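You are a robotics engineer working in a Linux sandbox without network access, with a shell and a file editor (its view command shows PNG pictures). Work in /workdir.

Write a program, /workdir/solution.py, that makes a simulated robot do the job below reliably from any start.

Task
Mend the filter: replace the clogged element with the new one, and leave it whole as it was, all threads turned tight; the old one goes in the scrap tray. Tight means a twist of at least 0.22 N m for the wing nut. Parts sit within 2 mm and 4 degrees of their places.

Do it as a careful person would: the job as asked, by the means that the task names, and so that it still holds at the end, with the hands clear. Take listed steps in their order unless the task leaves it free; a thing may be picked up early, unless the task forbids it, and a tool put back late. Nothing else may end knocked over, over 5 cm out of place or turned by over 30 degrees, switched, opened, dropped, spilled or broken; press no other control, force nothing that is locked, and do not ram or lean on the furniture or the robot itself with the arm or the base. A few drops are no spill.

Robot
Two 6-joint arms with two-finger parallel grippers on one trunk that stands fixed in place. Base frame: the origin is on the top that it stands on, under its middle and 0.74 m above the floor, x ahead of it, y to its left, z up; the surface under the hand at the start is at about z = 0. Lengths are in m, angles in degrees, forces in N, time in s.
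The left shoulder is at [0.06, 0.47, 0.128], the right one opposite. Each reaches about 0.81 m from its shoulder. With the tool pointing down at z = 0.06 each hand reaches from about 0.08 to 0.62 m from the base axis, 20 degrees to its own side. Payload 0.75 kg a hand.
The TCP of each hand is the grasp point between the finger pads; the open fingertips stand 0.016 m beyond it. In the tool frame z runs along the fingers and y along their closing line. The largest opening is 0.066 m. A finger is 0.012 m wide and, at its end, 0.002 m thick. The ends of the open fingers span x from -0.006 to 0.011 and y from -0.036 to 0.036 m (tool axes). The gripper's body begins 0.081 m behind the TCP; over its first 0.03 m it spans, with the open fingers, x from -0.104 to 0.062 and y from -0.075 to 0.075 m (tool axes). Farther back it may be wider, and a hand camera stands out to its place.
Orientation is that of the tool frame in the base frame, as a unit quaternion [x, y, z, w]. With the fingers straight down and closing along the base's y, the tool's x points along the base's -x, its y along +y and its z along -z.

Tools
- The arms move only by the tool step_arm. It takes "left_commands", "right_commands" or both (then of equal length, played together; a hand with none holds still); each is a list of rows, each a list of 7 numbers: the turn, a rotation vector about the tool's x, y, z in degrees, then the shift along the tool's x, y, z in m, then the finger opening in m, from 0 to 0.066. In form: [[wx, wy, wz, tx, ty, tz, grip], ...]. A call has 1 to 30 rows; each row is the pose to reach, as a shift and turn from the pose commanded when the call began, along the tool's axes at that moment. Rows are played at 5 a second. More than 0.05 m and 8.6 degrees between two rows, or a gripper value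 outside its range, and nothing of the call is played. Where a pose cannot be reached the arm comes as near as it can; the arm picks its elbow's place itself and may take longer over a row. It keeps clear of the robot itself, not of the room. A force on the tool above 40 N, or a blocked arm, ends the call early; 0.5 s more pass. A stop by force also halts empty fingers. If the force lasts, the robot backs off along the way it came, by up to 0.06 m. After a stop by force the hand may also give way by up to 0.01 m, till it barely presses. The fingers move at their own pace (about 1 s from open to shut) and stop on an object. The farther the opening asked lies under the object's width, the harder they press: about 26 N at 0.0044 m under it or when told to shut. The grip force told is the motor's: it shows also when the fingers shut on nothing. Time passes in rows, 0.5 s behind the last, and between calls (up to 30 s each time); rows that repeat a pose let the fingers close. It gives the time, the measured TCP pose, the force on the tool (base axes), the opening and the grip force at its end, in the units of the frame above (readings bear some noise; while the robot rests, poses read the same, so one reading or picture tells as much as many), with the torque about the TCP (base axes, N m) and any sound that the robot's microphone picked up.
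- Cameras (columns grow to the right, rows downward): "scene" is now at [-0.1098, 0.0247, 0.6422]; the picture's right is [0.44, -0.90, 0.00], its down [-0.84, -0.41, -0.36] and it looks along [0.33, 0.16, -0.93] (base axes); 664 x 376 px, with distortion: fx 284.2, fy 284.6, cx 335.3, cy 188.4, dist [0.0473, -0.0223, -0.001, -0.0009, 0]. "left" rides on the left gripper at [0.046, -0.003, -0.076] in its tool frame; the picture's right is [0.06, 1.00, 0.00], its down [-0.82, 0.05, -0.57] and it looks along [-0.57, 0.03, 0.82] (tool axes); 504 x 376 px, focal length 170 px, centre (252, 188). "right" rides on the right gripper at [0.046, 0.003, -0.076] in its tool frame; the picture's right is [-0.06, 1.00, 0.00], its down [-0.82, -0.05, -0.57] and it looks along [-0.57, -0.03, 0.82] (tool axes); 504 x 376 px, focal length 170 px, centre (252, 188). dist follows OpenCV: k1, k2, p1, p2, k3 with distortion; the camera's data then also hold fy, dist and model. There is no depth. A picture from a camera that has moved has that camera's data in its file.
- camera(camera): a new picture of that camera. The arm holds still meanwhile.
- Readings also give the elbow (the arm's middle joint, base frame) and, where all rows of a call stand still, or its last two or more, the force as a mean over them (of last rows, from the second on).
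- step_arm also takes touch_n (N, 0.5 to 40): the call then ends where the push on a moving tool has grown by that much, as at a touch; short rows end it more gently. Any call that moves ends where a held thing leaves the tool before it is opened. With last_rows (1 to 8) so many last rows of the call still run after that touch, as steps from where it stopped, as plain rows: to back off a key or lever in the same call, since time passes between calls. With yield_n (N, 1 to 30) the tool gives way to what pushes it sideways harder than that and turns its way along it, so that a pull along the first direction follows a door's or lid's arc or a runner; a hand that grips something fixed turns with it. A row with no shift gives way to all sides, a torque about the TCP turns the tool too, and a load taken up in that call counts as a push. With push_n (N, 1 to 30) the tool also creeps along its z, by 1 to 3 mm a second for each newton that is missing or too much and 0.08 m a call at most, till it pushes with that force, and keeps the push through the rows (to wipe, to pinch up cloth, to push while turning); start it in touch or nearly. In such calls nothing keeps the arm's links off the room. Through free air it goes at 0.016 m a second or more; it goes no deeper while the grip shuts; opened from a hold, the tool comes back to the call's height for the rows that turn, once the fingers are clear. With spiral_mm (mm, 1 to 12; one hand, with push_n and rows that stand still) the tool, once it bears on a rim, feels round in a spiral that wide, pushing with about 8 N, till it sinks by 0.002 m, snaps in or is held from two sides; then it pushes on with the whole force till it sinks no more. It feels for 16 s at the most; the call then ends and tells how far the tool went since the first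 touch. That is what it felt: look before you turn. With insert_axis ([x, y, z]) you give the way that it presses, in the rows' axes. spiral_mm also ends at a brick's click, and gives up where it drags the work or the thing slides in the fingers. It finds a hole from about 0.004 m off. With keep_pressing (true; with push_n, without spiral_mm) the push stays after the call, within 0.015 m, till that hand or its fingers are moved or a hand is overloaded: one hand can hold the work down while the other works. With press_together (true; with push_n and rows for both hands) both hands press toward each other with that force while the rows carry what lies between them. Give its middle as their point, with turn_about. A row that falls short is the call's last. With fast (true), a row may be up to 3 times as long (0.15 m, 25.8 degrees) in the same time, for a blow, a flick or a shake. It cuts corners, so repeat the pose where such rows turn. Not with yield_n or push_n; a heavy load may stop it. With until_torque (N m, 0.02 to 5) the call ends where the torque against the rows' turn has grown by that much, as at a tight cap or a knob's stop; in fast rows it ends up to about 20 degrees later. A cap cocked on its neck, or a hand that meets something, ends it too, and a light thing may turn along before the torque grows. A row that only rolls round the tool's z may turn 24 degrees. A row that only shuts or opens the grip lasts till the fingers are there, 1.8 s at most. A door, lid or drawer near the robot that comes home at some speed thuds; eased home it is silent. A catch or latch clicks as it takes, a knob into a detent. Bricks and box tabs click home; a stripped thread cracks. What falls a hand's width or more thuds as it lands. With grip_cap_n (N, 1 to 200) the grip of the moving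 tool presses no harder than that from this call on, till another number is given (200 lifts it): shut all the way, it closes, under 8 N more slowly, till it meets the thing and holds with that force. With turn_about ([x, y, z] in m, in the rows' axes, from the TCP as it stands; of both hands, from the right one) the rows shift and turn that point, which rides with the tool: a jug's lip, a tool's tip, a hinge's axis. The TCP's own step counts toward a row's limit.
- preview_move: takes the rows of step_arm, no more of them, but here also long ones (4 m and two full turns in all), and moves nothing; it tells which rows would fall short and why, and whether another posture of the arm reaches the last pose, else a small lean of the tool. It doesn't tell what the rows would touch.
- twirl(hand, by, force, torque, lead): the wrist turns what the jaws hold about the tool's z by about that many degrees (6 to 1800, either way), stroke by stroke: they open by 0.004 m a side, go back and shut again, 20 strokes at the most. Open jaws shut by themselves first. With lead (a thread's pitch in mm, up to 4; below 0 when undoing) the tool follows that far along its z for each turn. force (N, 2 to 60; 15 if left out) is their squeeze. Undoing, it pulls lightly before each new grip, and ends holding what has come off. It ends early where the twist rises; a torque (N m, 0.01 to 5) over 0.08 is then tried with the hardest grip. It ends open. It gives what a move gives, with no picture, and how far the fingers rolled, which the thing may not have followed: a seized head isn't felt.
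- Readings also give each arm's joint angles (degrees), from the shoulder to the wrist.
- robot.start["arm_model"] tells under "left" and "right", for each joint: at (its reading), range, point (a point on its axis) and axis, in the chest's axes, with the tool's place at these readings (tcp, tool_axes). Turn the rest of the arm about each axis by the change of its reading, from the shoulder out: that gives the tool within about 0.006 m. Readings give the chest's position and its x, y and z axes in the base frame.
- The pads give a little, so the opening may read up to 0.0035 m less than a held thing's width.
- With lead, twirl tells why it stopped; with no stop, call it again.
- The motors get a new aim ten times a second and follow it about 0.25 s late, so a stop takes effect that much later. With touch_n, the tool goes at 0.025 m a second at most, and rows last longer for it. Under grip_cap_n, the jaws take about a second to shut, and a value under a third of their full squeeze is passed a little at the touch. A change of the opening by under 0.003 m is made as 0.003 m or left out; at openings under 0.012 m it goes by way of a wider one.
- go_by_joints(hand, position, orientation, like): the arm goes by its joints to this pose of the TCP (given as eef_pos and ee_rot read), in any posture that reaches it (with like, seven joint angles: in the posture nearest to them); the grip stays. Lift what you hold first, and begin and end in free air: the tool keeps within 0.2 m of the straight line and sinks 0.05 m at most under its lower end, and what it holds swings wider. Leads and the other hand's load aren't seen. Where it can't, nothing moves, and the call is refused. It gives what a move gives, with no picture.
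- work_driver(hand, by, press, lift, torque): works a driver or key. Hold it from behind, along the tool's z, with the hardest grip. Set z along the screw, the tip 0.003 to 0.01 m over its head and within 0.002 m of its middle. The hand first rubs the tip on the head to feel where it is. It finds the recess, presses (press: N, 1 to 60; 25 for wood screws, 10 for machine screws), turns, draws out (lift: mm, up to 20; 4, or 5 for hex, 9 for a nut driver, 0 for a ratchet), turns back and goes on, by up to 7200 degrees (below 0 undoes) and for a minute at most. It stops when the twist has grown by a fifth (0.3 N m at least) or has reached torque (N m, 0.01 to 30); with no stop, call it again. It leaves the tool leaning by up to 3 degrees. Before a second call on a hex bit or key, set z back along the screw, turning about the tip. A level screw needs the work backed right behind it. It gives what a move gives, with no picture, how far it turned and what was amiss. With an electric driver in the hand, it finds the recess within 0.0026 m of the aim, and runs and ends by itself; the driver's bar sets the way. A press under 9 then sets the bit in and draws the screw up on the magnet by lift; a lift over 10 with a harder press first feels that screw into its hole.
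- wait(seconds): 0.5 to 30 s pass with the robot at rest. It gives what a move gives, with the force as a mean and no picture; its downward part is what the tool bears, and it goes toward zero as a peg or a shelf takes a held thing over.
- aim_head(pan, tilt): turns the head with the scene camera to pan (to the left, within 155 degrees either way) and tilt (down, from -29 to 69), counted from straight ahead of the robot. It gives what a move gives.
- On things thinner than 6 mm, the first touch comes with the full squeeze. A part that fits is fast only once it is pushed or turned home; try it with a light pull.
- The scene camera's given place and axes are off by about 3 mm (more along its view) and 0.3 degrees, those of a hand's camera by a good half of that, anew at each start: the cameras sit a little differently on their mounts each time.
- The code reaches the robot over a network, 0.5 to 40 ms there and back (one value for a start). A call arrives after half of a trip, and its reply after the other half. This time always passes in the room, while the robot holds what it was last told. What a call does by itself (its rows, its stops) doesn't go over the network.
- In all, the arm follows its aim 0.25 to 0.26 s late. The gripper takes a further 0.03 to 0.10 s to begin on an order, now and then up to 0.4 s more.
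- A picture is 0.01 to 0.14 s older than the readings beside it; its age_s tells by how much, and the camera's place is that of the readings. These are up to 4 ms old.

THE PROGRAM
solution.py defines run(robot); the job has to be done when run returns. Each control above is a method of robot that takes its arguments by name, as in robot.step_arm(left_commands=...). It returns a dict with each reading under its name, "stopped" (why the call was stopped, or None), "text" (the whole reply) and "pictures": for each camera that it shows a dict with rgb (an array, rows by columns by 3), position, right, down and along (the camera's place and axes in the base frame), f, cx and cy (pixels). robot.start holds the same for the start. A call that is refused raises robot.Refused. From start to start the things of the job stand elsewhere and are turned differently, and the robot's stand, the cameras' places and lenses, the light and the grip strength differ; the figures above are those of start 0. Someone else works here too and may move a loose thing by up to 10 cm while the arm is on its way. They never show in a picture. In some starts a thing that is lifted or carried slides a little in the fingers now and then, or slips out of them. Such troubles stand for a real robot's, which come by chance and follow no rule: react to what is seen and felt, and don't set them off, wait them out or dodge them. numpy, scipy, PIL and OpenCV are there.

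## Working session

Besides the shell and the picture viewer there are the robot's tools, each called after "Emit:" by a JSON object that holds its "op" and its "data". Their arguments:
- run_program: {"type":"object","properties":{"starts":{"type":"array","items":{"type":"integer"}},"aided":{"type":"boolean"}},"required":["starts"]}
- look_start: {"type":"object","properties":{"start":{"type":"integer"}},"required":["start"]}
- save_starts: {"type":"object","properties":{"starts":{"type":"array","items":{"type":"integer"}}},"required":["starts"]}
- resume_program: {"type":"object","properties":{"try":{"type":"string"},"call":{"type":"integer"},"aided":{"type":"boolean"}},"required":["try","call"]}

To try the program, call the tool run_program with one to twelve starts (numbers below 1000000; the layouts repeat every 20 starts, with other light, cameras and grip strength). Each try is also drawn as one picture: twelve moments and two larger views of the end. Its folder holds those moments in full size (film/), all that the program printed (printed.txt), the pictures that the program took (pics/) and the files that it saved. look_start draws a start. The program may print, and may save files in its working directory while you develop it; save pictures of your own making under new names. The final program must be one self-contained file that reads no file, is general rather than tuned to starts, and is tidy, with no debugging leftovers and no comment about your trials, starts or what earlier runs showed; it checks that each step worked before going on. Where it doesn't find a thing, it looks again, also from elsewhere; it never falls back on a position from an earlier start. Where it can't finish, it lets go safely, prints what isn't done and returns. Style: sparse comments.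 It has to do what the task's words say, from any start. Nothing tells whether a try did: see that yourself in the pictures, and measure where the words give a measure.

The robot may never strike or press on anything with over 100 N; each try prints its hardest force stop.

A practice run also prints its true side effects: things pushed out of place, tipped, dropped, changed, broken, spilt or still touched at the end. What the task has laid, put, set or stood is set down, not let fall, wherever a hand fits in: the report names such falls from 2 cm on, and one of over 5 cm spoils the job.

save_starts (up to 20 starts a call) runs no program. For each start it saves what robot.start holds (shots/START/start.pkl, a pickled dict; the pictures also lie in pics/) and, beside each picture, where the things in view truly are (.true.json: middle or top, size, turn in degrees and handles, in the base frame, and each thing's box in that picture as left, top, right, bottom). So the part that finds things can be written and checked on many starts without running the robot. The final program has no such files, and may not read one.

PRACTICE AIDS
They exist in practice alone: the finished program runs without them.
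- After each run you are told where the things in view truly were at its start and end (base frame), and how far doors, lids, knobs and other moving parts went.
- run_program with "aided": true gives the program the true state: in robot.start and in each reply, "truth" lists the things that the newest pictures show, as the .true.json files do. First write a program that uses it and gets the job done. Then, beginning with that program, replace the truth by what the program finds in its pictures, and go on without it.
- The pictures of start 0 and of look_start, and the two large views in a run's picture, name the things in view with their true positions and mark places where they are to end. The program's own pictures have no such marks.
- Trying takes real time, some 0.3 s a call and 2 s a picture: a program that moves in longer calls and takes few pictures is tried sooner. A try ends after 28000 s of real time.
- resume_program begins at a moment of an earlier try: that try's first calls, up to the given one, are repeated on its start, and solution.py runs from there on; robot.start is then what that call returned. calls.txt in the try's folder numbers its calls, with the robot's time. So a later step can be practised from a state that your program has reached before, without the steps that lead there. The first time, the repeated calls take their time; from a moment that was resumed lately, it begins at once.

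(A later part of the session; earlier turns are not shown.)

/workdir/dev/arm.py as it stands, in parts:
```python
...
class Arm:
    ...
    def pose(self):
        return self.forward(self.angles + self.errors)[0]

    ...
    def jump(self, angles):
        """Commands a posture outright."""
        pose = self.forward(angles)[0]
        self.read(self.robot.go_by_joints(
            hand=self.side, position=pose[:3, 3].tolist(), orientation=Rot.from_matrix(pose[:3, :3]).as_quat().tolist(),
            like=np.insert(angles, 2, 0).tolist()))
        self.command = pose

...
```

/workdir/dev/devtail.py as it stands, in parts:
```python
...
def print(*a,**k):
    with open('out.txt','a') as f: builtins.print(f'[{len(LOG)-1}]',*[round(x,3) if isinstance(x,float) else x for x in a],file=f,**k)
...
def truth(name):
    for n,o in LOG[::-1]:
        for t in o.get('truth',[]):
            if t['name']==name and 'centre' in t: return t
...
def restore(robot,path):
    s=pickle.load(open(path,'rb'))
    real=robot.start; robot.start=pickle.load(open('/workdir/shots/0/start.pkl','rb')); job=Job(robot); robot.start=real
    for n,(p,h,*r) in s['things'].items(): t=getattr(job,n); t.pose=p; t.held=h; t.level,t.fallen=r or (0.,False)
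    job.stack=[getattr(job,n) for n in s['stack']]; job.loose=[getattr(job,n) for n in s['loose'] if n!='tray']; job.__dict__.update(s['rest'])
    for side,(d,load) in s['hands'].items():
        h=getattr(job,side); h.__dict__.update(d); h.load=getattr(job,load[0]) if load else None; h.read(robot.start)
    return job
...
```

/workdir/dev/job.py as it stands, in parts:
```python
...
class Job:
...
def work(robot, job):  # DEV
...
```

```bash
cd /workdir && sed -n 1,400p dev/job.py
```

```text
# The job

ROD_TOP = 0.1165
THREAD_START = 0.113
THREAD_LEAD = 1.25 * MM
OVER_ROD = ROD_TOP + 0.035
NUT_OPENING = 0.058
SNUG = 0.013
TRAY_FLOOR = 0.004
BLOCK_TOP = 0.025
YAWS = range(0, 360, 15)
PITCHES = (0, 15, 30, 40)
GRID = 5 * MM
GRID_CORNER = np.array([-0.1, -0.7])


class Job:
    def __init__(self, robot):
        self.robot = robot
        self.hands = self.right, self.left = Hand(robot, "right"), Hand(robot, "left")
        self.nut = Part("wing nut", 0.021, 0.020, nut_edges, BRASS, 0.25, 0.106, 0.007, 0.0165, NUT_FALLS, range(0, 180, 12))
        self.nut.hull = NUT_HULL
        self.cover = Cover("cover", 0.028, 0.078, cover_edges, ANY, 0.6, 0.028, 0.058, 0.0555, ([90, 0, 0], [180, 0, 0]))
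        self.collar = Part("collar", 0.017, 0.010, collar_edges, BRASS, 0.45, 0.090, 0.007, 0.033)
        self.old = Part("clogged element", 0.021, 0.056, functools.partial(element_edges, kind=DARK), DARK, 0.4, 0.034, 0.040, 0.0395)
        self.new = Part("new element", 0.021, 0.056, functools.partial(element_edges, kind=BRASS), BRASS, 0.04, 0.034, 0.040, 0.0395)
        self.tray = Thing("scrap tray", 0.089, 0.03, tray_edges, RED, 0.5, range(0, 180, 12))
        self.filter = Thing("filter", 0.072, ROD_TOP, self.filter_edges, BLUE, 0.2, range(0, 180, 15))
        self.order = [self.new, self.collar, self.cover, self.nut]
        self.stack = [self.old, self.collar, self.cover, self.nut]
        self.loose = [self.new]
        self.scene_shift = np.zeros(3)
        self.room = None
        self.scrapped = self.tight = self.unseated = self.regrip = False

    # Finding things

    def filter_edges(self, eye):
        curve = base_edges(eye)
        for radius, low, high in [(0.005, 0.03, ROD_TOP)] + [(p.radius + MM, p.seat + 2 * MM, p.seat + p.height) for p in self.stack]:
            curve = curve[~behind_can(curve[:, :3], eye, radius, low, high)]
        if self.cover in self.stack and not self.right.calibrated:
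            cover = placed(cover_edges(eye - self.cover.seat * UP), frame(self.cover.seat * UP))
            curve = np.vstack([curve, cover[cover[:, 9] == ANY]])
        return curve

    def scene(self):
        pic = Picture(self.robot.camera(camera="scene")["pictures"]["scene"])
        pic.camera = moved(pic.camera, self.scene_shift)
        return pic

    def first_survey(self):
        for pan, tilt in ((0, 65), (0, 52), (-25, 58), (25, 58)):
            self.robot.aim_head(pan=pan, tilt=tilt)
            pic = self.scene()
            fits = [self.filter.search(pic, places_around([0.28, -0.05], 0.4, 0.025), 0.025)]
            if fits[0] and fits[0].score > 0.35:
                centre = fits[0].pose[:3, 3]
                places = [place for place in places_around(centre, 0.45, 0.025) if place[0] < centre[0] + 0.2]
                fits += [thing.search(pic, places, 0.025) for thing in (self.tray, self.new)]
                if all(fit and fit.score > 0.35 for fit in fits):
                    break
        else:
            raise Trouble("the filter, the new element or the scrap tray is not to be seen")
        for thing, fit in zip((self.filter, self.tray, self.new), fits):
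            thing.pose = upright([*fit.pose[:2, 3], 0], heading(fit.pose[:, 0]))
            print("found", thing.name, thing.pose[:3, 3] * 1000, fit.score)  # DEV
        self.map_room(pic, fits)

    def map_room(self, pic, fits):
        """Maps each bench point's distance from whatever is no part of the job."""
        known = np.any([pic.patch(fit.uv) for fit in fits], axis=0).astype(np.uint8)
        busy = pic.busy & (cv2.dilate(known, np.ones((15, 15), np.uint8)) == 0) | (pic.clear == 0)
        _, labels, stats, _ = cv2.connectedComponentsWithStats(busy.astype(np.uint8))
        busy = (busy & (stats[labels, cv2.CC_STAT_AREA] > 70)).astype(np.uint8)
        x, y = np.mgrid[:160, :280] * GRID + GRID_CORNER[:, None, None]
        taken = pic.sample(cv2.dilate(busy, np.ones((2, 2), np.uint8)), pic.project(np.dstack([x, y, 0 * x])))
        fx, fy = self.filter.spot[:2]
        behind = np.argwhere((taken > 0) & (np.abs(x - fx - 0.13) < 0.07) & (np.abs(y - fy) < 0.14))
        if len(behind):
            # The filter hides the middle of what stands behind it.
            cv2.fillConvexPoly(taken, cv2.convexHull(behind[:, ::-1].astype(np.int32)), 1)
        taken = cv2.morphologyEx(taken, cv2.MORPH_CLOSE, cv2.getStructuringElement(cv2.MORPH_ELLIPSE, (21, 21)))
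        self.room = GRID * (cv2.distanceTransform(1 - taken, cv2.DIST_L2, 5) - cv2.distanceTransform(taken, cv2.DIST_L2, 5))

    def room_at(self, points):
        cell = np.clip(np.round((points[..., :2] - GRID_CORNER) / GRID).astype(int), 0, np.array(self.room.shape) - 1)
        return self.room[cell[..., 0], cell[..., 1]]

    def places(self, centre, radius):
        return [place for place in places_around(centre, radius, 0.025) if self.room_at(place) > -0.02]

    def others_out(self, pic, thing):
        parts = [part for part in self.stack + self.loose if part is not thing]
        return pic.without(pic.patch(pic.project(carry(part.pose, 1.05 * part.hull))) for part in parts)

    def spot_thing(self, pic, thing):
        """Looks for a thing where it was, then round about."""
        near = thing.search(pic, [thing.spot], 0.014)
        if near and near.score > 0.45:
            return near
        fit = thing.search(self.others_out(pic, thing), self.places(thing.spot, 0.13), 0.025)
        return max((f for f in (near, fit) if f and f.score > 0.35), key=lambda f: f.score, default=None)

    def survey(self):
        """Follows loose things that have been moved."""
        pic = self.scene()
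        for thing in [self.tray] + self.loose:
            fit = None if thing.fallen else self.spot_thing(pic, thing)
            print("survey", thing.name, fit and (fit.score, gap(thing.pose, fit.pose)[:3] * 1000))  # DEV
            if fit and fit.score > 0.45 and norm(gap(thing.pose, fit.pose)[:2]) > 0.015:
                thing.pose, thing.level = upright([*fit.pose[:2, 3], fit.level], heading(fit.pose[:, 0])), fit.level

    def views(self, spot):
        """Pictures of the bench round a spot, then from the head, then from round the filter."""
        hand, rod = self.right, self.filter.pose[:3, 3]
        for centre, back, turns in ((spot, 0.06, (0, 70, -70)), (None, 0, ()), (rod, -0.04, (90, 180, 270, 0)), (rod, 0.2, (90, 270, 20))):
            if centre is None:
                self.withdraw(hand)
                yield self.scene()
            for extra in turns:
                yaw = heading(centre - hand.shoulder) + extra
                tool = self.best_tool(hand, [pointing_down(centre + turn([0, 0, yaw]) @ [-back, 0, 0.19], yaw)])
                if tool is not None:
                    self.use(hand)
                    hand.travel(tool)
                    yield hand.look()

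    def find(self, part):
        """Finds a part that isn't where it should be: on the rod, or wherever it has come to lie."""
        hand, rod, last = self.right, self.filter.pose[:3, 3], part.middle * [1, 1, 0]
        hand.grip = OPEN
        for yaw in (hand.yaw, hand.yaw - 70) if norm(last - rod) < 0.06 else ():
            self.use(hand)
            hand.travel(pointing_down(rod + (OVER_ROD + 0.015) * UP, yaw))
            self.stack.append(part)
            if self.sight_top():
                return
        part.fallen = True
        top = [rod + (self.stack[-1].seat + self.stack[-1].height) * UP] if self.stack else []
        block = [rod + BLOCK_TOP * UP + [x, y, 0] for x in (-0.022, 0.022) for y in (-0.022, 0.022)]
        fits = []
        for count, pic in enumerate(self.views(last)):
            around = self.places(last, 0.15 if count == 0 else 0.3) + block
            found = part.search(self.others_out(pic, part), around, 0.025), part.search(pic, top, 0.025)
            print("  search", part.name, [fit and (fit.score, fit.share, fit.level, untwist(fit.pose) * K) for fit in found])  # DEV
            fits += [fit for fit in found if fit and fit.score > 0.4]
            if any(fit.score > 0.65 - 0.04 * count for fit in fits):
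                break
        if not fits:
            raise Trouble(f"the {part.name} is not to be seen")
        fit = max(fits, key=lambda fit: fit.score)
        part.pose, part.level = fit.pose, fit.level
        self.loose.append(part)

    def calibrate(self, hand):
        """Finds the arm's joint errors from views of the filter."""
        centre = self.filter.pose[:3, 3]
        bearing = heading(centre - hand.shoulder)
        back = max(0.0, norm((centre - hand.shoulder)[:2]) - 0.49)
        pics, mounted = [], False
        for along, across, z, yaw in ((0.11, -0.07, 0.2, 25), (0.1, 0.08, 0.19, -35), (0, 0, 0.19, -40), (0, 0, 0.17, 40)):
            pose = pointing_down(centre + turn([0, 0, bearing]) @ [-back - along, across, z], bearing + yaw * (0.3 if back else 1))
            hand.travel(pose)
            mounted = mounted or hand.find_mount()
            pics.append(hand.look())
        fixed = self.filter.pose
        deviation = np.r_[1.5, 1, 1, 3, 1.5, 2, np.array([5 * MM, 5 * MM, 1.5]) * (0.2 if self.right.calibrated else 1)]

        def filter_pose(x):
            return upright(fixed[:3, 3] + [x[6], x[7], 0], heading(fixed[:, 0]) + x[8])

        def misses(x):
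            return np.concatenate([x / deviation] + [
                whiten @ untwist(inv(hand.forward(angles + x[:6])[0]) @ filter_pose(x) @ inv(seen)) for angles, seen, whiten in sights])

        x = np.zeros(9)
        for reach in (0.035, 0.01, 0.004):
            sights = []
            for pic in pics:
                hand.place(pic)
                start = best_shift(pic, self.filter_edges, filter_pose(x), reach)[1]
                fit = Fit(pic, self.filter_edges, filter_pose(x), spread(8, 8, 8, 4, 4, 4), pic.tool, start, (4, 4, 3, 3, 2, 2, 1.5, 1.2, 1.2))
                print("  sight", round(fit.share, 2), fit.share and fit.x * K)  # DEV
                if fit.share > 0.45:
                    covariance = fit.covariance + np.diag(spread(0.45, 0.45, 0.8, 0.35, 0.35, 0.35) ** 2)
                    sights.append((pic.angles, inv(pic.tool) @ fit.pose, np.linalg.inv(np.linalg.cholesky(covariance))))
            x = least_squares(misses, x, x_scale=deviation, loss="soft_l1", f_scale=2).x
            hand.errors = x[:6]
            print("calib", x * np.r_[np.ones(6), 1000, 1000, 1], norm(misses(x)))  # DEV
        if len(sights) < 2 or not mounted:
            raise Trouble(f"the {hand.side} hand's camera doesn't make out the filter")
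        if hand is self.right:
            self.filter.pose = filter_pose(x)
            self.scene_shift = np.array([x[6], x[7], 0])
            for thing in (self.tray, self.new):
                thing.pose = moved(thing.pose, self.scene_shift)
            for part in self.stack:
                part.pose = moved(self.filter.pose, part.seat * UP)
        hand.calibrated = True

    def sight_load(self, hand):
        """Takes a picture and measures how the load sits in the fingers. Returns the rest of the picture, and whether it could."""
        part, pic = hand.load, hand.look()
        guess, across = pic.tool @ part.held, pic.tool[:3, :2].T
        yaw = 12 if part is self.nut else 3 if part.fallen else 0.01
        firm = Fit(pic, part.model, guess, spread(1, 0.5, 0.7, 0.7, 0.8, yaw), pic.tool, best_shift(pic, part.model, guess, 0.002, across)[1])
        starts = [best_shift(pic, part.model, pic.tool @ twist([0, 0, z, 0, pitch, 0]) @ part.held, 0.008, across)
                  for z in (-0.004, 0, 0.005, 0.01) for pitch in range(-18, 19, 6)]
        slid = Fit(pic, part.model, guess, spread(5, 0.7, 5, 1.5, 8, 2 * yaw), pic.tool, max(starts, key=lambda start: start[0])[1])
        fit = slid if slid.share > firm.share + 0.08 else firm
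        print("  load", part.name, round(firm.share, 2), firm.share and firm.x * K, round(slid.share, 2), slid.share and slid.x * K)  # DEV
        if fit.share > 0.3:
            part.held = inv(pic.tool) @ fit.pose
        return pic.without([pic.patch(pic.project(carry(pic.tool @ part.held, 1.05 * part.hull)))]), fit.share > 0.3

    def sight_top(self):
        """Sights the top part on the rod, at or above its seat. If it isn't there, it is lost."""
        part, rod, pic = self.stack[-1], self.filter.pose, self.right.look()
        guesses = [rod @ upright((part.seat + rise) * UP, yaw) for rise in (0, 0.004, 0.008, 0.012) for yaw in part.yaws]
        score, start, guess = max([(*best_shift(pic, part.model, guess, 0.002), guess) for guess in guesses], key=lambda start: start[0])
        fit = Fit(pic, part.model, guess, spread(1.5, 1.5, 2, 0.5, 0.5, 10 if part is self.nut else 0.01), start=start)
        print("  on rod", part.name, round(score, 2), round(fit.share, 2), untwist(inv(rod) @ fit.pose) * K)  # DEV
        if fit.share < 0.4 or not part.looks_right(pic, fit):
            self.stack.pop()
            return False
        part.pose, part.fallen = fit.pose, False
        self.unseated = part is not self.nut and fit.pose[2, 3] > part.seat + 3.5 * MM
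        return True

    def check_top(self):
        name = self.stack[-1].name
        if not self.sight_top():
            raise Trouble(f"the {name} isn't to be seen on the rod")

    # Choosing grips and places

    def obstacles(self, ignored):
        """Rounded upright boxes round everything known: frame, half length, half width, rounding and top."""
        base, tray = self.filter.pose, self.tray.pose
        boxes = [(np.eye(4), 0, 0, 0.045, 1.0)] + [(frame(hand.shoulder), 0, 0, 0.1, 0.15) for hand in self.hands]
        boxes += [(base, 0.041, 0.051, 0.006, 0.007), (base, 0.036, 0.036, 0, 0.027), (base, 0.009, 0.056, 0, 0.027)]
        boxes += [(tray @ frame([0.053 * side, 0, 0]), 0, 0.066, 0.004, 0.03) for side in (1, -1)]
        boxes += [(tray @ frame([0, 0.068 * side, 0]), 0.051, 0, 0.004, 0.03) for side in (1, -1)]
        if self.filter not in ignored:
            boxes.append((base, 0, 0, 0.004 if any(part.level > 0.05 for part in ignored) else 0.025, ROD_TOP))
            boxes += [(base, 0, 0, part.radius, part.seat + part.height - 3 * MM) for part in self.stack]
        for part in self.loose:
            if part not in ignored:
                hull = carry(part.pose, part.hull)
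                boxes.append((frame(part.spot * [1, 1, 0]), 0, 0, np.linalg.norm((hull - part.spot)[:, :2], axis=1).max(), hull[:, 2].max()))
        return boxes

    def room_for(self, points, boxes):
        gaps = [self.room_at(points) + 0.3 * points[:, 2]]
        for pose, half_x, half_y, rounding, top in boxes:
            outside = np.abs(carry(inv(pose), points)[:, :2]) - [half_x, half_y]
            beside = np.linalg.norm(np.maximum(outside, 0), axis=1) + np.minimum(outside.max(1), 0) - rounding
            gaps.append(np.maximum(beside, points[:, 2] - top))
        return np.concatenate(gaps).min()

    def clearance(self, tool, boxes, width):
        """How far the hand at this pose keeps from everything else, as it closes on this width."""
        body = carry(tool, both_sides(BODY_POINTS))
        fingers = [carry(tool, both_sides(FINGER_POINTS, opening)) for opening in (width, opening_for(width))]
        return min(self.room_for(np.vstack([body, *fingers]), boxes), 10 * (body[:, 2].min() - 0.01))

    def best_tool(self, hand, tools, ignored=(), widths=None, costs=None, least=0.0015):
        """The best of these tool poses that is clear and in reach, from above too; None if there is none."""
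        boxes, options = self.obstacles(ignored), []
        for tool, width, cost in zip(tools, widths or itertools.repeat(OPEN), costs or itertools.repeat(0)):
            clearance = self.clearance(tool, boxes, width)
            leans = norm(tool[:2, 2]) > 0.14
            awkward = 1.5 * wrapped(heading(tool[:, 2]) - heading(tool[:3, 3] - hand.shoulder)) if leans else wrapped(yaw_of(tool) - hand.yaw)
            if clearance > least:
                options.append((cost + abs(awkward) / 90 - min(clearance, 0.025) / 0.01, tool))
        for _, tool in sorted(options, key=lambda option: option[0]):
            if hand.posture(tool) is not None and hand.ceiling(tool, 0.135) is not None:
                return tool
        return None

    def tool_at(self, hand, part, spot, pitch):
        """The best tool pose that holds a part standing on this spot."""
        tools = [part.gripped(frame(spot), yaw, pitch) for yaw in YAWS]
        return self.best_tool(hand, tools, [part], [part.width] * len(tools))

    def grasp(self, hand, part, pitch, ignored=(), near=None):
        """The grip on a loose part that comes nearest to holding it upright with this pitch."""
        if abs(part.pose[2, 2]) < 0.95:
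            yaws = heading(part.pose[:, 2]) + np.array([0, 180])
        else:
            yaws = heading(part.pose[:, 0]) + np.arange(0, 360, 90) if part is self.nut else YAWS
        tools = [part.gripped(part.pose, yaw, lean) for yaw in yaws for lean in (PITCHES if part.stands else range(-40, 51, 10))]
        holds = [inv(tool) @ part.pose for tool in tools]
        widths = [part.span(held) for held in holds]
        costs = [abs(part.lean(held) - pitch) / 4 + 9 * (width > part.width + 0.01) for held, width in zip(holds, widths)]
        if near is not None:
            costs = [cost + norm(gap(tool, near)[3:]) / 15 for cost, tool in zip(costs, tools)]
        return self.best_tool(hand, tools, [part, *ignored], widths, costs)

    def pinch(self, hand, part, near=None):
        """A grip of any kind, with the fingers barely open, on a part that lies too close to something."""
        banks = (0, -20, 20, -35, 35) if part.height > 0.03 else (0, -20, 20)
        tools = [part.gripped(part.pose, *attitude) for attitude in itertools.product(YAWS, (0, -20, 20, 35, 50), banks)]
        tools = [tool for tool in tools if part.span(inv(tool) @ part.pose) < 0.06]
        widths = [part.span(inv(tool) @ part.pose) - SNUG for tool in tools]
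        costs = [0 if near is None else norm(gap(tool, near)[3:]) / 30 for tool in tools]
        return self.best_tool(hand, tools, [part], widths, costs, least=-0.005)

    def way_out(self, hand, part):
        """The shift that best draws a pinched part clear."""
        boxes, hull, tool = self.obstacles([part]), carry(part.pose, part.hull), hand.pose

        def merit(shift):
            return sum((min(self.room_for(hull + share * shift, boxes), 0.05)
                        + 3 * min(self.clearance(moved(tool, share * shift), boxes, hand.opening - SNUG), 0)) / share for share in (0.2, 0.4, 0.7, 1))

        shifts = [turn([0, 0, yaw]) @ [0.07, 0, 0] for yaw in YAWS]
        return max((shift for shift in shifts if hand.ceiling(moved(tool, shift)) is not None and hand.posture(moved(tool, shift)) is not None),
                   key=merit, default=np.zeros(3))

    def grip_for_tray(self):
        """The first hand and pitch that reach into the tray."""
        for hand, pitch in itertools.product(self.hands, PITCHES):
            if self.tool_at(hand, self.old, self.tray.spot, pitch) is not None:
                return hand, pitch
        raise Trouble("neither hand reaches the scrap tray")

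    def standing(self, hand, spot, yaw, tilt=0):
        """The tool pose that rests the load on a spot, upright or tilted by so much toward the yaw."""
        part, tool = hand.load, pointing_down([0, 0, 0], yaw)
        tool = frame(axes=swing((tool @ part.held)[:3, 2], turn([0, 0, yaw]) @ turn([0, tilt, 0]) @ UP)) @ tool
        tool = part.resting((tool @ part.held)[:3, :3], spot) @ inv(part.held)
        return moved(tool, max(0, spot[2] - carry(tool, TIPS)[:, 2].min()) * UP)

    def putting(self, hand, spot, tilt=0):
        """The best tool pose for resting the load on a spot. Laid flat, its foot must not point at the shoulder."""
        tools = [self.standing(hand, spot, yaw, tilt) for yaw in YAWS]
        outward = unit(spot - hand.shoulder * [1, 1, 0])
        tools = [tool for tool in tools if abs(tilt) < 45 or (tool @ hand.load.held)[:3, 2] @ outward < 0.1]
        return self.best_tool(hand, tools, widths=[hand.span] * len(tools))

    def free_spots(self, part):
        """Places on the bench where a part can stand, the best first."""
        spots = np.array(places_around(self.filter.spot, 0.4, 0.01))
        distance = np.linalg.norm(spots - self.filter.spot, axis=1)
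        margins = [self.room_at(spots) - 0.085, distance - 0.135]
        for thing in [self.tray] + self.loose:
            wanted = thing.radius + part.radius + (0.02 if thing is self.tray else 0.06)
            margins.append(np.linalg.norm((spots - thing.spot)[:, :2], axis=1) - wanted)
        margin = np.min(margins, axis=0)
        cost = distance - 8 * np.minimum(margin, 0) - np.minimum(margin, 0.02)
        return [spots[i] for i in np.argsort(cost) if margin[i] > -0.035]

    def parking(self, hand, taker, pitch):
        """A spot, yaw and tilt for the load, where the taker can get it with this pitch.

        From a small tilt it rocks upright; where that can't be had, it is laid flat for another grip.
        """
        part = hand.load
        lean, limit = part.lean(part.held), 0.5 if hand is taker is self.right else 0.55
        spots = [spot for spot in self.free_spots(part) if 0.24 < norm((spot - hand.shoulder)[:2]) - 0.003 * min(abs(lean), 40) < limit]
        handy = [spot for spot in spots if 0.24 < norm((spot - taker.shoulder)[:2]) < limit + 0.003 * pitch]
        for tilt in np.sign(lean) * np.array([0, 10, 20] + [30] * (part.height < 0.03) + [90]):
            for spot in handy[:40] + spots[:20] if abs(lean - tilt) < 70 else ():
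                tool = self.putting(hand, spot, tilt)
                if tool is not None and (not any(spot is other for other in handy) or self.tool_at(taker, part, spot, pitch) is not None):
                    return spot, yaw_of(tool), tilt
        raise Trouble(f"there is no room on the bench for the {part.name}")

    # Taking and putting

    def withdraw(self, hand):
        if norm(gap(hand.pose, hand.rest)[:3]) > 0.05:
            hand.travel(hand.rest)

    def use(self, hand):
        self.withdraw(self.left if hand is self.right else self.right)
        if not hand.calibrated:
            self.calibrate(hand)

    def close_on(self, hand, part):
        width = part.span(inv(hand.pose) @ part.pose) if part in self.loose else part.width
        hand.set_grip(0)
        print("  closed", part.name, hand.opening, width, (inv(hand.pose) @ part.pose)[:3, 3] * 1000)  # DEV
        if abs(hand.opening - width) > 4 * MM:
            raise Trouble(f"the fingers missed the {part.name}")
        held = inv(hand.pose) @ part.pose
        if part.two_way and held[2, 2] > 0:
            held = held @ frame(part.height * UP, turn([180, 0, 0]))
        if part.fallen:
            held = frame(axes=swing(held[:3, 2], unit(held[:3, 2] * [1, 0, 1]))) @ held
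        part.held = moved(held, [0, -carry(held, part.grip * UP)[1], 0])
        hand.load, hand.span = part, hand.opening

    def let_go(self, hand, opening=None):
        hand.follow([hand.angles], hold=0, free=False)
        part, hand.load = hand.load, None
```

```bash
cd /workdir && sed -n 401,800p dev/job.py; cat dev/devtail.py; cat dev/e11.py dev/e12.py dev/e14.py; cat o; cat last
```

```text
        part.pose = hand.pose @ part.held
        hand.set_grip(opening or opening_for(hand.span))

    def rise(self, hand):
        top = hand.ceiling(hand.pose)
        if top is not None and top[2, 3] > hand.pose[2, 3]:
            hand.glide(top)

    def fetch(self, part, hand, pitch=0):
        """Picks up a loose part, with this hand if it can, or else what is in its way."""
        self.survey()
        helpers = sorted(self.hands, key=lambda helper: helper is not hand)
        for helper in helpers:
            if self.grasp(helper, part, pitch) is not None:
                return self.take_from_bench(helper, part, pitch)
        for helper, other in itertools.product(helpers, self.loose):
            if self.grasp(helper, part, pitch, [other]) is not None and self.grasp(helper, other, 0) is not None:
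                return self.take_from_bench(helper, other, 0)
        for helper in helpers:
            if self.pinch(helper, part) is not None:
                return self.draw_clear(helper, part)
        self.loose.remove(part)
        raise Trouble(f"neither hand can get at the {part.name}")

    def close_in(self, hand, part, choose, snug=0):
        """Looks at a part from above and from close by, and brings the fingers round it. Returns False if it has been moved."""
        self.use(hand)
        tool = choose()
        for height in (0.08, 0.028):
            if tool is None:
                return False
            top = carry(part.pose, part.hull)[:, 2].max()
            view = None if part.stands else self.best_tool(hand, [pointing_down([*part.spot[:2], top + height], yaw_of(tool))], [part])
            hand.grip = opening_for(part.span(inv(tool) @ part.pose) - snug) if snug and view is None else OPEN
            hand.travel(at_height(tool, min(top + height, hand.ceiling(tool)[2, 3])) if view is None else view)
            fit = self.spot_thing(hand.look(), part)
            if fit is None and height < 0.05 and snug:
                break
            if fit is None and height < 0.05 and not part.fallen:
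                return False
            if fit is None:
                self.loose.remove(part)
                raise Trouble(f"the {part.name} isn't where it was")
            before, part.pose, part.level = part.spot, fit.pose, fit.level
            print("  seen", part.name, round(fit.score, 2), round(fit.share, 2), (part.spot - before) * 1000, untwist(fit.pose) * K)  # DEV
            before, tool = tool, choose(near=tool)
            if tool is None or norm(gap(before, tool)[:2]) > 0.025:
                return False
        hand.grip = opening_for(part.span(inv(tool) @ part.pose) - snug)
        above = at_height(tool, hand.pose[2, 3])
        if norm(gap(hand.pose, above)[3:]) > 25:
            hand.travel(above)
        hand.settle(above, within=2 * MM)
        hand.glide(tool, step=0.01, touch_n=15)
        hand.settle(tool, within=(3 if snug else 1.3) * MM)
        return True

    def take_from_bench(self, hand, part, pitch):
        if self.close_in(hand, part, functools.partial(self.grasp, hand, part, pitch)):
            part.fallen = not part.stands
            self.close_on(hand, part)
            self.loose.remove(part)
            hand.glide(hand.ceiling(hand.pose))

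    def draw_clear(self, hand, part):
        """Draws a part along the bench to where there is room for a good grip. It then has to be found anew."""
        if self.close_in(hand, part, functools.partial(self.pinch, hand, part), SNUG):
            hand.set_grip(0)
            shift, start = self.way_out(hand, part), hand.pose
            print("  draw", part.name, hand.opening, shift * 1000, untwist(start) * K)  # DEV
            self.loose.remove(part)
            hand.glide(moved(start, shift + 2 * MM * UP), step=0.005, free=False, touch_n=18)
            part.pose = moved(part.pose, gap(start, hand.pose)[:3])
            hand.set_grip(opening_for(hand.opening - SNUG))
            self.rise(hand)

    def go_over_rod(self):
        hand = self.right
        self.use(hand)
        hand.grip = OPEN
        hand.travel(pointing_down(self.filter.spot + OVER_ROD * UP, hand.yaw))
        self.check_top()

    def take_from_rod(self, part, pitch):
        hand = self.right
        self.go_over_rod()
        tool = self.best_tool(hand, [moved(part.gripped(part.pose, yaw, pitch), 2 * MM * UP) for yaw in YAWS], [self.filter])
        if tool is None:
            raise Trouble(f"there is no room to take the {part.name}")
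        hand.settle(at_height(tool, hand.pose[2, 3]), within=2 * MM)
        hand.glide(tool, step=0.012, touch_n=15)
        hand.settle(tool)
        self.close_on(hand, part)
        self.stack.remove(part)
        self.unseated = False
        hand.glide(moved(hand.pose, (ROD_TOP + 0.012 - part.pose[2, 3]) * UP), step=0.012, free=False)
        hand.glide(hand.ceiling(hand.pose))

    def lower(self, hand, tool, within):
        """Lowers the load till the tool has this pose, pressing lightly. Returns whether it got there."""
        for beyond in (0.005, 0.007, 0.01):
            hand.glide(moved(tool, -beyond * UP), step=0.005, free=False, touch_n=14)
            print("  lowered", gap(tool, hand.pose)[:3] * 1000, hand.reply[hand.side + "_ft_force"])  # DEV
            if hand.pose[2, 3] < tool[2, 3] + within:
                return True
        return False

    def set_down(self, hand, spot, yaw, tilt=0):
        part = hand.load
        if not self.lower(hand, self.standing(hand, spot, yaw, tilt), 3.5 * MM):
            self.sight_load(hand)
            if carry(hand.pose @ part.held, part.hull)[:, 2].min() > spot[2] + 6 * MM:
                raise Trouble(f"something is in the way under the {part.name}")
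        self.let_go(hand)
        part.level, self.regrip = spot[2], False
        if abs(tilt) < 45:
            part.pose = frame(spot, swing(part.pose[:3, 2], UP) @ part.pose[:3, :3])
        self.loose.append(part)
        self.rise(hand)

    def park(self, hand):
        part = hand.load
        self.survey()
        spot, yaw, tilt = self.parking(hand, *(self.grip_for_tray() if part is self.old else (self.right, 0)))
        print("park", part.name, spot, yaw, tilt, part.lean(part.held))  # DEV
        hand.travel(self.standing(hand, spot + 0.025 * UP, yaw, tilt))
        self.sight_load(hand)
        self.set_down(hand, spot, yaw, tilt)

    def scrap(self, hand):
        """Stands the load in the scrap tray, or on the bench if this grip doesn't reach the tray."""
        part, tray = hand.load, self.tray
        self.survey()
        for _ in range(4):
            inward = unit((hand.shoulder - tray.spot) * [1, 1, 0])
            for spot in (tray.spot + TRAY_FLOOR * UP + step * inward for step in (0, 0.012)):
                tool = self.putting(hand, spot)
                if tool is not None:
                    break
            else:
                return self.park(hand)
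            hand.travel(moved(tool, 0.045 * UP))
            fit = self.spot_thing(self.sight_load(hand)[0], tray)
            print("  tray", fit and (fit.score, fit.share, gap(tray.pose, fit.pose) * K))  # DEV
            if fit is None:
                self.survey()
                continue
            shift = gap(tray.pose, fit.pose)[:3] * [1, 1, 0]
            if norm(shift) < 0.025:
                self.set_down(hand, spot + shift / 2, yaw_of(tool))
                self.scrapped = True
                return
            tray.pose = upright(tray.spot + shift, heading(fit.pose[:, 0]))
        raise Trouble("the scrap tray can't be made out")

    def foot(self, hand):
        return (hand.pose @ hand.load.held)[:3, 3]

    def slide_on(self, *depths):
        """Puts the load over the rod and lowers its foot to these heights in turn, feeling for the hole where it catches."""
        hand, part, axis = self.right, self.right.load, self.filter.spot
        hand.travel(self.standing(hand, axis + (ROD_TOP + 0.02) * UP, hand.yaw))
        if not self.sight_load(hand)[1] or abs(part.lean(part.held)) > (5 if part is self.nut else 20):
            raise Trouble(f"the {part.name} doesn't sit well in the fingers")
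        above = self.standing(hand, axis + (ROD_TOP + 0.007) * UP, hand.yaw)
        hand.glide(above, hold=3)
        hand.settle(above, part.held[:3, 3], (0.45 if part is self.nut else 0.8) * MM)
        print("  aimed", (self.foot(hand) - axis) * 1000, turn_of((hand.pose @ part.held)[:3, :3]))  # DEV
        for depth in depths:
            for attempt in range(3):
                if attempt == 1:
                    self.sight_load(hand)
                elif attempt == 2:
                    hand.play([hand.command] * 3, push_n=8, spiral_mm=4)
                    print("  spiral", (self.foot(hand) - axis) * 1000, hand.reply["text"][-300:])  # DEV
                left = self.foot(hand)[2] - depth
                if left < 1.2 * MM or self.lower(hand, moved(hand.pose, -left * UP), 1.2 * MM):
                    break
            else:
                raise Trouble(f"the {part.name} doesn't go onto the rod")

    def mount(self, part):
        hand = self.right
        self.slide_on(0.044 if part is self.cover else ROD_TOP - 0.005, part.seat)
        self.let_go(hand)
        self.stack.append(part)
        hand.glide(at_height(hand.pose, OVER_ROD))
        self.check_top()
        self.rise(hand)

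    # The nut

    def grip_nut(self, way, look):
        """Grips the hub where the wrist has most room to turn that way. Returns how far it can turn."""
        hand, nut = self.right, self.nut
        hand.grip = NUT_OPENING
        for looked in range(1 + look):
            if looked:
                self.check_top()
            roll = hand.angles[5] + wrapped(yaw_of(hand.pose) - heading(nut.pose[:, 0]), 180)
            roll = way * (wrapped(way * roll + ROLL_LIMIT - 90, 180) - ROLL_LIMIT + 90) - hand.angles[5]
            if abs(roll) > 5:
                hand.roll(roll)
            tool = moved(nut.gripped(nut.pose, yaw_of(hand.pose)), 2 * MM * UP)
            if looked == look or gap(hand.pose, tool)[2] < -0.01:
                if abs(gap(hand.pose, tool)[2]) > 2 * MM:
                    hand.glide(tool, step=0.01)
                hand.settle(tool, [0, 0, 0.012], 1.8 * MM)
        self.close_on(hand, nut)
        return min(180, ROLL_LIMIT - way * hand.angles[5])

    def release_nut(self):
        self.let_go(self.right, NUT_OPENING)
        self.nut.pose = upright(self.nut.pose[:3, 3], heading(self.nut.pose[:, 0]))

    def unscrew(self):
        hand, nut = self.right, self.nut
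        self.go_over_rod()
        self.tight = False
        if nut.pose[2, 3] < nut.seat + 2 * MM:
            self.filter.pose[:2, 3] = nut.pose[:2, 3]
        for stroke in range(24):
            angle = self.grip_nut(-1, stroke % 3 == 0 or stroke == 1)
            height, risen = hand.pose[2, 3], nut.pose[2, 3] + angle / 360 * THREAD_LEAD
            late = risen > THREAD_START - 2.5 * MM
            hand.roll(-angle, rise=(5.5 if late else 1.5) * MM)
            print("stroke", round(angle), (hand.pose[2, 3] - height) * 1000, self.foot(hand)[2] * 1000, hand.reply["right_ft_force"], hand.torque, hand.reply["clock"])  # DEV
            if late and hand.pose[2, 3] > height + 3 * MM:
                hand.glide(moved(hand.pose, 0.012 * UP), step=0.004, free=False, touch_n=8)
                if hand.pose[2, 3] > height + 0.01:
                    self.stack.remove(nut)
                    self.unseated = False
                    return self.rise(hand)
            self.release_nut()
            nut.pose = at_height(nut.pose, risen)
        raise Trouble("the wing nut doesn't come off")

    def start_nut(self):
        hand, nut = self.right, self.nut
        self.slide_on(THREAD_START)
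        self.stack.append(nut)
        self.tight = False
        hand.roll(min(200, ROLL_LIMIT - hand.angles[5]), rise=-3 * MM, until_torque=0.2)
        self.release_nut()

    def tighten(self):
        hand, nut = self.right, self.nut
        if norm(hand.pose[:3, 3] - nut.middle) > 0.02:
            self.go_over_rod()
        drags, late, jams = [0.12], False, 0
        for stroke in range(18):
            angle = self.grip_nut(1, late or jams > 0 or stroke % 2 == 0)
            late = late or nut.pose[2, 3] < nut.seat + 2.2 * MM
            stopped = hand.roll(angle, rise=-2 * MM, speed=8 if late else 22.5, until_torque=0.2)
            print("stroke", round(angle), late, self.foot(hand)[2] * 1000, hand.reply["right_ft_force"], hand.torque, hand.reply["clock"])  # DEV
            if not late:
                jams = jams + 1 if stopped else 0
                drags += [] if stopped else [hand.torque[2]]
            # The hub slips in the fingers till the wings bear on them; from there on the twist rises.
            while stopped and late and not self.tight and hand.angles[5] < ROLL_LIMIT:
                hand.follow([hand.angles + [0, 0, 0, 0, 0, step] for step in (1.5, 3)], hold=3, free=False)
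                self.tight = hand.torque[2] > np.median(drags) + 0.33
                print("  proof", hand.angles[5], hand.torque, np.median(drags))  # DEV
            self.release_nut()
            if self.tight:
                self.check_top()
                return self.rise(hand)
            if jams == 3:
                break
        self.unseated = True
        raise Trouble("the wing nut doesn't run down the rod")

    # The whole

    def get_ready(self):
        for hand in self.hands[::-1]:
            hand.jump(hand.posture(hand.rest))
        self.first_survey()
        self.calibrate(self.right)

    @property
    def due(self):
        """The part that goes onto the rod next; None if the filter is whole or something has to come off first."""
        count = len(self.stack)
        return self.order[count] if count < 4 and self.stack == self.order[:count] and not self.unseated else None

    def deliver(self, hand):
        part = hand.load
        held_well = hand is self.right and abs(part.lean(part.held)) < 8 and hand.span < part.width + 0.005
        if part is self.old and not self.regrip:
            self.scrap(hand)
        elif part is not self.due or self.regrip or not held_well:
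            self.park(hand)
        elif part is self.nut:
            self.start_nut()
        else:
            self.mount(part)

    def take_off(self, part):
        if part is self.nut:
            return self.unscrew()
        hand, pitch = self.right, 0
        if part is self.old:
            self.survey()
            hand, pitch = self.grip_for_tray()
        self.take_from_rod(part, pitch if hand is self.right else 0)

    def old_in_tray(self):
        return self.old in self.loose and np.all(np.abs(carry(inv(self.tray.pose), self.old.middle)[:2]) < [0.045, 0.06])

    def step(self):
        """Does the next thing that is due. Returns False if there is none."""
        loaded = [hand for hand in self.hands if hand.load]
        lost = [part for part in [self.old] + self.order if part not in self.stack + self.loose]
        if not self.right.calibrated:
            self.get_ready()
        elif loaded:
            self.deliver(loaded[0])
        elif lost:
            self.find(lost[0])
        elif astray := [part for part in self.loose if norm((part.spot - self.filter.spot)[:2]) < 0.06]:
            self.fetch(astray[0], self.right)
        elif self.due:
            self.fetch(self.due, self.right)
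        elif self.stack != self.order or self.unseated:
            self.take_off(self.stack[-1])
        elif not self.tight:
            self.tighten()
        elif not self.scrapped:
            self.fetch(self.old, *self.grip_for_tray())
        else:
            for hand in self.hands:
                self.withdraw(hand)
            self.survey()
            self.scrapped = self.old_in_tray()
            return not self.scrapped
        return True

    def back_off(self):
        """Gets the hands clear after a trouble. What they hold is then put down for a new grip."""
        for hand in self.hands:
            if hand.load in self.stack:
                self.release_nut()
            elif hand.load:
                self.regrip = True
            else:
                hand.set_grip(max(hand.grip, opening_for(hand.opening)))
            self.rise(hand)

    def give_up(self):
        for hand in self.hands:
            if hand.load:
                hand.glide(at_height(hand.pose, 0.01), step=0.005, free=False, touch_n=14)
                self.let_go(hand)
            self.rise(hand)
            self.withdraw(hand)

    def undone(self):
        tasks = [f"the {part.name} isn't fitted" for part in self.order if part not in self.stack or self.old in self.stack]
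        return tasks + ["the wing nut isn't tight"] * (not self.tight) + ["the clogged element isn't in the scrap tray"] * (not self.scrapped)


def run(robot):
    job = Job(robot)
    work(robot, job)  # DEV
def work(robot, job):  # DEV
    troubles, troubled = 0, False
    for _ in range(80):
        try:
            if troubled:
                job.back_off()
            troubled = False
            if not job.step():
                print("The filter is mended and the clogged element is in the scrap tray.")
                return
            mark(job, f"{_:02d}")  # DEV
        except (Trouble, robot.Refused) as trouble:
            print(f"Trouble: {trouble}.")
            troubles, troubled = troubles + 1, True
            mark(job, f"{_:02d}t")  # DEV
            if troubles > 12:
                break
    try:
        job.give_up()
    except (Trouble, robot.Refused) as trouble:
        print(f"Trouble: {trouble}.")
    print(f"Not done: {'; '.join(job.undone())}.")


import builtins, pickle, time, traceback
np.set_printoptions(precision=2, suppress=True, linewidth=200)
K=np.array([1000,1000,1000,1,1,1])
LOG=[]
def print(*a,**k):
    with open('out.txt','a') as f: builtins.print(f'[{len(LOG)-1}]',*[round(x,3) if isinstance(x,float) else x for x in a],file=f,**k)
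class Spy:
    def __init__(s,r): s._r=r; s.start=r.start; s.Refused=r.Refused; LOG.append(('start',r.start))
    def __getattr__(s,n):
        def f(**k):
            o=getattr(s._r,n)(**k); o['args']=k; LOG.append((n,o))
            if o.get('stopped') : print('   stop:',o['stopped'].replace('stopped in ','').replace('(right hand)','')[:70 if 'as much as was asked' in o['stopped'] else 300])
            for key in o:
                if 'sound' in key or 'heard' in key or 'microphone' in key: print('   sound:',key,o[key])
            return o
        return f
def truth(name):
    for n,o in LOG[::-1]:
        for t in o.get('truth',[]):
            if t['name']==name and 'centre' in t: return t
def state(job):
    parts=['nut','cover','collar','old','new','tray','filter']
    return dict(things={n:(getattr(job,n).pose,getattr(getattr(job,n),'held',None),getattr(job,n).level,getattr(job,n).fallen) for n in parts},
      stack=[n for p in job.stack for n in parts if getattr(job,n) is p],loose=[n for p in job.loose for n in parts if getattr(job,n) is p],
      rest={k:v for k,v in job.__dict__.items() if k not in parts+['robot','left','right','stack','loose','hands','order']},
      hands={h.side:({k:v for k,v in h.__dict__.items() if k not in('robot','load','reply')},[n for n in parts if getattr(job,n) is h.load]) for h in (job.left,job.right)})
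def mark(job,tag):
    print('==',tag,job.right.reply['clock'],time.time()-T0); pickle.dump(state(job),open(f'state_{tag}.pkl','wb'))
def restore(robot,path):
    s=pickle.load(open(path,'rb'))
    real=robot.start; robot.start=pickle.load(open('/workdir/shots/0/start.pkl','rb')); job=Job(robot); robot.start=real
    for n,(p,h,*r) in s['things'].items(): t=getattr(job,n); t.pose=p; t.held=h; t.level,t.fallen=r or (0.,False)
    job.stack=[getattr(job,n) for n in s['stack']]; job.loose=[getattr(job,n) for n in s['loose'] if n!='tray']; job.__dict__.update(s['rest'])
    for side,(d,load) in s['hands'].items():
        h=getattr(job,side); h.__dict__.update(d); h.load=getattr(job,load[0]) if load else None; h.read(robot.start)
    return job
def run(robot):
    global T0; T0=time.time()
    try: main(Spy(robot))
    except Exception: print(traceback.format_exc())
    finally: pickle.dump(LOG,open('log.pkl','wb'))

def main(robot):
    work(robot,Job(robot))
def main(robot):
    job=restore(robot,'/workdir/runs/014_start13/state_03.pkl'); R=job.right
    R.jump(R.angles+R.lag.mean(0))
    names={'wing nut':'wing nut','cover':'filter cover','collar':'element collar','new element':'new element'}
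    def get(part):
        for _ in range(12):
            try:
                if R.load is part and abs(part.lean(part.held))<8 and R.span<part.width+.005: return True
                loaded=[h for h in job.hands if h.load]
                if loaded: job.park(loaded[0]); print('  TRUTH',truth(names[part.name]))
                elif part not in job.loose: job.find(part); print('  TRUTH',truth(names[part.name]))
                else: job.fetch(part,R)
            except Trouble as e: print('Trouble',e,truth(names[part.name])); job.back_off()
            mark(job,str(len(LOG)))
    for part,spot,z,yaw,pitch in PLAN:
        if not get(part:=getattr(job,part)): return
        tools=[pointing_down([spot[0],spot[1],z],y,pitch) for y in YAWS]
        R.travel(job.best_tool(R,tools,costs=[abs(wrapped(y-yaw))/3 for y in YAWS]) if pitch else pointing_down([spot[0],spot[1],z],yaw))
        part.pose=R.pose@part.held; R.load=None; R.set_grip(OPEN); job.rise(R); print('DROPPED',part.name)
        if not get(part): return
        job.park(R)
    print('DONE')
PLAN=[('cover',(.2,-.2),.085,-120,50),('new',(.2,-.04),.08,70,50),('nut',(.326,-.07),.128,90,0),('nut',(.275,-.04),.11,0,0)]
NAMES={'wing nut':'wing nut','cover':'filter cover','collar':'element collar','new element':'new element','clogged element':'clogged element'}
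def inject(robot,job,p=0.22,most=2):
    rng=np.random.default_rng(int(robot.start['pictures']['scene']['rgb'].astype(np.int64).sum())%100000)
    plain=Hand.play; left=[most]
    def play(self,poses,**o):
        part=self.load
        if part and not o and left[0] and len(poses)>6 and part not in job.stack and poses[-1][2,3]>0.1 and norm(poses[-1][:3,3]-poses[0][:3,3])>0.03 and rng.random()<p/2:
            k=int(rng.integers(4,len(poses)-1)); left[0]-=1
            plain(self,poses[:k]); self.load=None; part.pose=self.pose@part.held
            self.set_grip(opening_for(self.span)); print('DROPPED',part.name,part.pose[:3,3]*1000)
            raise Trouble(f"the {part.name} slipped out of the fingers")
        return plain(self,poses,**o)
    Hand.play=play
    find=Job.find
    def found(job,part):
        try: find(job,part)
        finally:
            t=truth(NAMES[part.name]); print('FOUND',part.name,part.middle*1000,part.pose[:3,2],'TRUE',t and np.array(t['centre'])*1000)
    Job.find=found
def main(robot):
    job=Job(robot); inject(robot,job); work(robot,job)
#!/bin/bash
# o RUN [pattern]
d=/workdir/runs/$1; [ -z "$1" -o "$1" = . ] && d=$(/workdir/last)
if [ -n "$2" ]; then grep -E "$2" $d/out.txt; else grep -v "survey\|  sight\|calib\|^\[[0-9]*\] ==\|as much as was asked" $d/out.txt; fi | sed -E "s/'size': \[[^]]*\],?//; s/'box': \[[^]]*\],?//; s/'name': '[a-z ]*',//; s/(\.[0-9]{3})[0-9]+/\1/g; s/ +/ /g; s/np.float64//g; s/array//g" | cut -c1-${W:-150}
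#!/bin/bash
ls -d /workdir/runs/* | tail -${1:-1} | head -1
```

```bash
cd /workdir && ls runs | tail -12; sed -n 232,250p runs/026_start209/calls.txt | cut -c1-200; ls runs/026_start209 | head -60; grep -n "==" runs/026_start209/out.txt | sed -n 18,26p
```

```text
023_start119
024_start13
026_start108
026_start112
026_start200
026_start201
026_start204
026_start205
026_start206
026_start207
026_start209
026_start210
232 382.2 s step_arm
233 383.3 s step_arm
234 384.8 s step_arm
235 386.5 s step_arm
236 387.6 s step_arm
237 389.8 s step_arm
238 390.5 s step_arm
239 394.2 s step_arm
240 394.2 s camera
241 401.7 s camera
242 402.7 s step_arm
243 404.2 s step_arm
244 404.9 s step_arm
245 407.5 s step_arm
246 407.5 s camera
247 422.5 s camera
248 423.5 s step_arm
249 425.0 s step_arm
250 425.7 s step_arm
calls.txt
film
film.png
log.pkl
out.txt
pics
printed.txt
solution.py
state_00.pkl
state_01.pkl
state_02.pkl
state_03.pkl
state_04.pkl
state_05.pkl
state_06.pkl
state_07.pkl
state_08.pkl
state_09.pkl
state_10t.pkl
state_11.pkl
state_12.pkl
state_13.pkl
state_14t.pkl
state_15.pkl
state_16.pkl
state_17.pkl
state_18.pkl
state_19.pkl
state_20t.pkl
state_21.pkl
state_22t.pkl
state_23.pkl
state_24t.pkl
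state_25.pkl
state_26t.pkl
state_27.pkl
state_28t.pkl
state_29.pkl
state_30t.pkl
state_31.pkl
state_32t.pkl
state_33.pkl
state_34t.pkl
state_35.pkl
state_36t.pkl
state_37.pkl
state_38t.pkl
state_39.pkl
state_40t.pkl
163:[206] == 17 341.7 469.403
171:[214] == 18 353.3 485.221
177:[226] == 19 374.2 513.408
187:[235] == 20t 386.5 529.24
190:[240] == 21 394.2 543.814
195:[241] == 22t 394.2 550.824
198:[246] == 23 407.5 572.102
203:[247] == 24t 407.5 584.633
206:[252] == 25 427.2 605.931
```

```bash
cd /workdir && cat > dev/e15.py <<'EOF'
def main(robot):
    job=restore(robot,'/workdir/runs/026_start209/state_21.pkl'); R=job.right
    R.jump(R.angles+R.lag.mean(0))
    find=Job.find
    NAMES={'wing nut':'wing nut','cover':'filter cover','collar':'element collar','new element':'new element','clogged element':'clogged element'}
    def found(job,part):
        try: find(job,part)
        finally:
            t=truth(NAMES[part.name]); print('FOUND',part.name,part.middle*1000,part.pose[:3,2],'TRUE',t and np.array(t['centre'])*1000)
    Job.find=found
    work(robot,job)
EOF
./mk e15
```

```text
(no output)
```

Emit:
{"op": "resume_program", "data": {"try": "026_start209", "call": 240, "aided": true}}

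```text
start 209: the program ran to its end; ended at 1030 s after 232 calls; force stops 0; side effects: none; picture: runs/027_start209/film.png
truly, at the start (base frame, m): new element middle [0.223, 0.072, 0.028], turned 132.0 degrees; filter cover middle [0.36, -0.12, 0.067], turned -90.0 degrees; wing nut middle [0.36, -0.12, 0.116], turned -90.0 degrees; scrap tray top [0.383, 0.057, 0.004], turned -173.0 degrees; scrap tray middle [0.383, 0.057, 0.015], turned -173.0 degrees; gauging probe middle [0.27, 0.37, 0.066], turned -90.0 degrees; filter leaflet middle [0.599, -0.151, 0.133], turned -94.0 degrees; probe slide middle [0.409, 0.432, 0.079], slid to 0.0 (shut 0.0, open 0.042); swing arm middle [0.423, 0.447, 0.08], turned to 80.0 degrees (shut 0.0, open 80.0)
truly, at the end (base frame, m): new element middle [0.361, -0.12, 0.062], turned 79.0 degrees; filter cover middle [0.36, -0.12, 0.067], turned -89.0 degrees; wing nut middle [0.36, -0.12, 0.116], turned -68.0 degrees; clogged element middle [0.381, 0.059, 0.032], turned -103.0 degrees; scrap tray top [0.383, 0.057, 0.004], turned -173.0 degrees; gauging probe middle [0.27, 0.37, 0.066], turned -90.0 degrees; probe slide middle [0.409, 0.432, 0.079], slid to 0.0 (shut 0.0, open 0.042); swing arm middle [0.423, 0.447, 0.08], turned to 80.0 degrees (shut 0.0, open 80.0); copper test workpiece middle [0.36, 0.73, 0.008], turned -90.0 degrees; probe leaflet middle [0.619, 0.54, 0.133], turned -90.0 degrees
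truly, parts that move: probe slide slides from 0 (shut) to 42 (open) mm: 0 at the start, 0 to 0 on the way, 0 at the end; swing arm turns from 0 (shut) to 80 (open) degrees: 80 at the start, 80 to 80 on the way, 80 at the end
```

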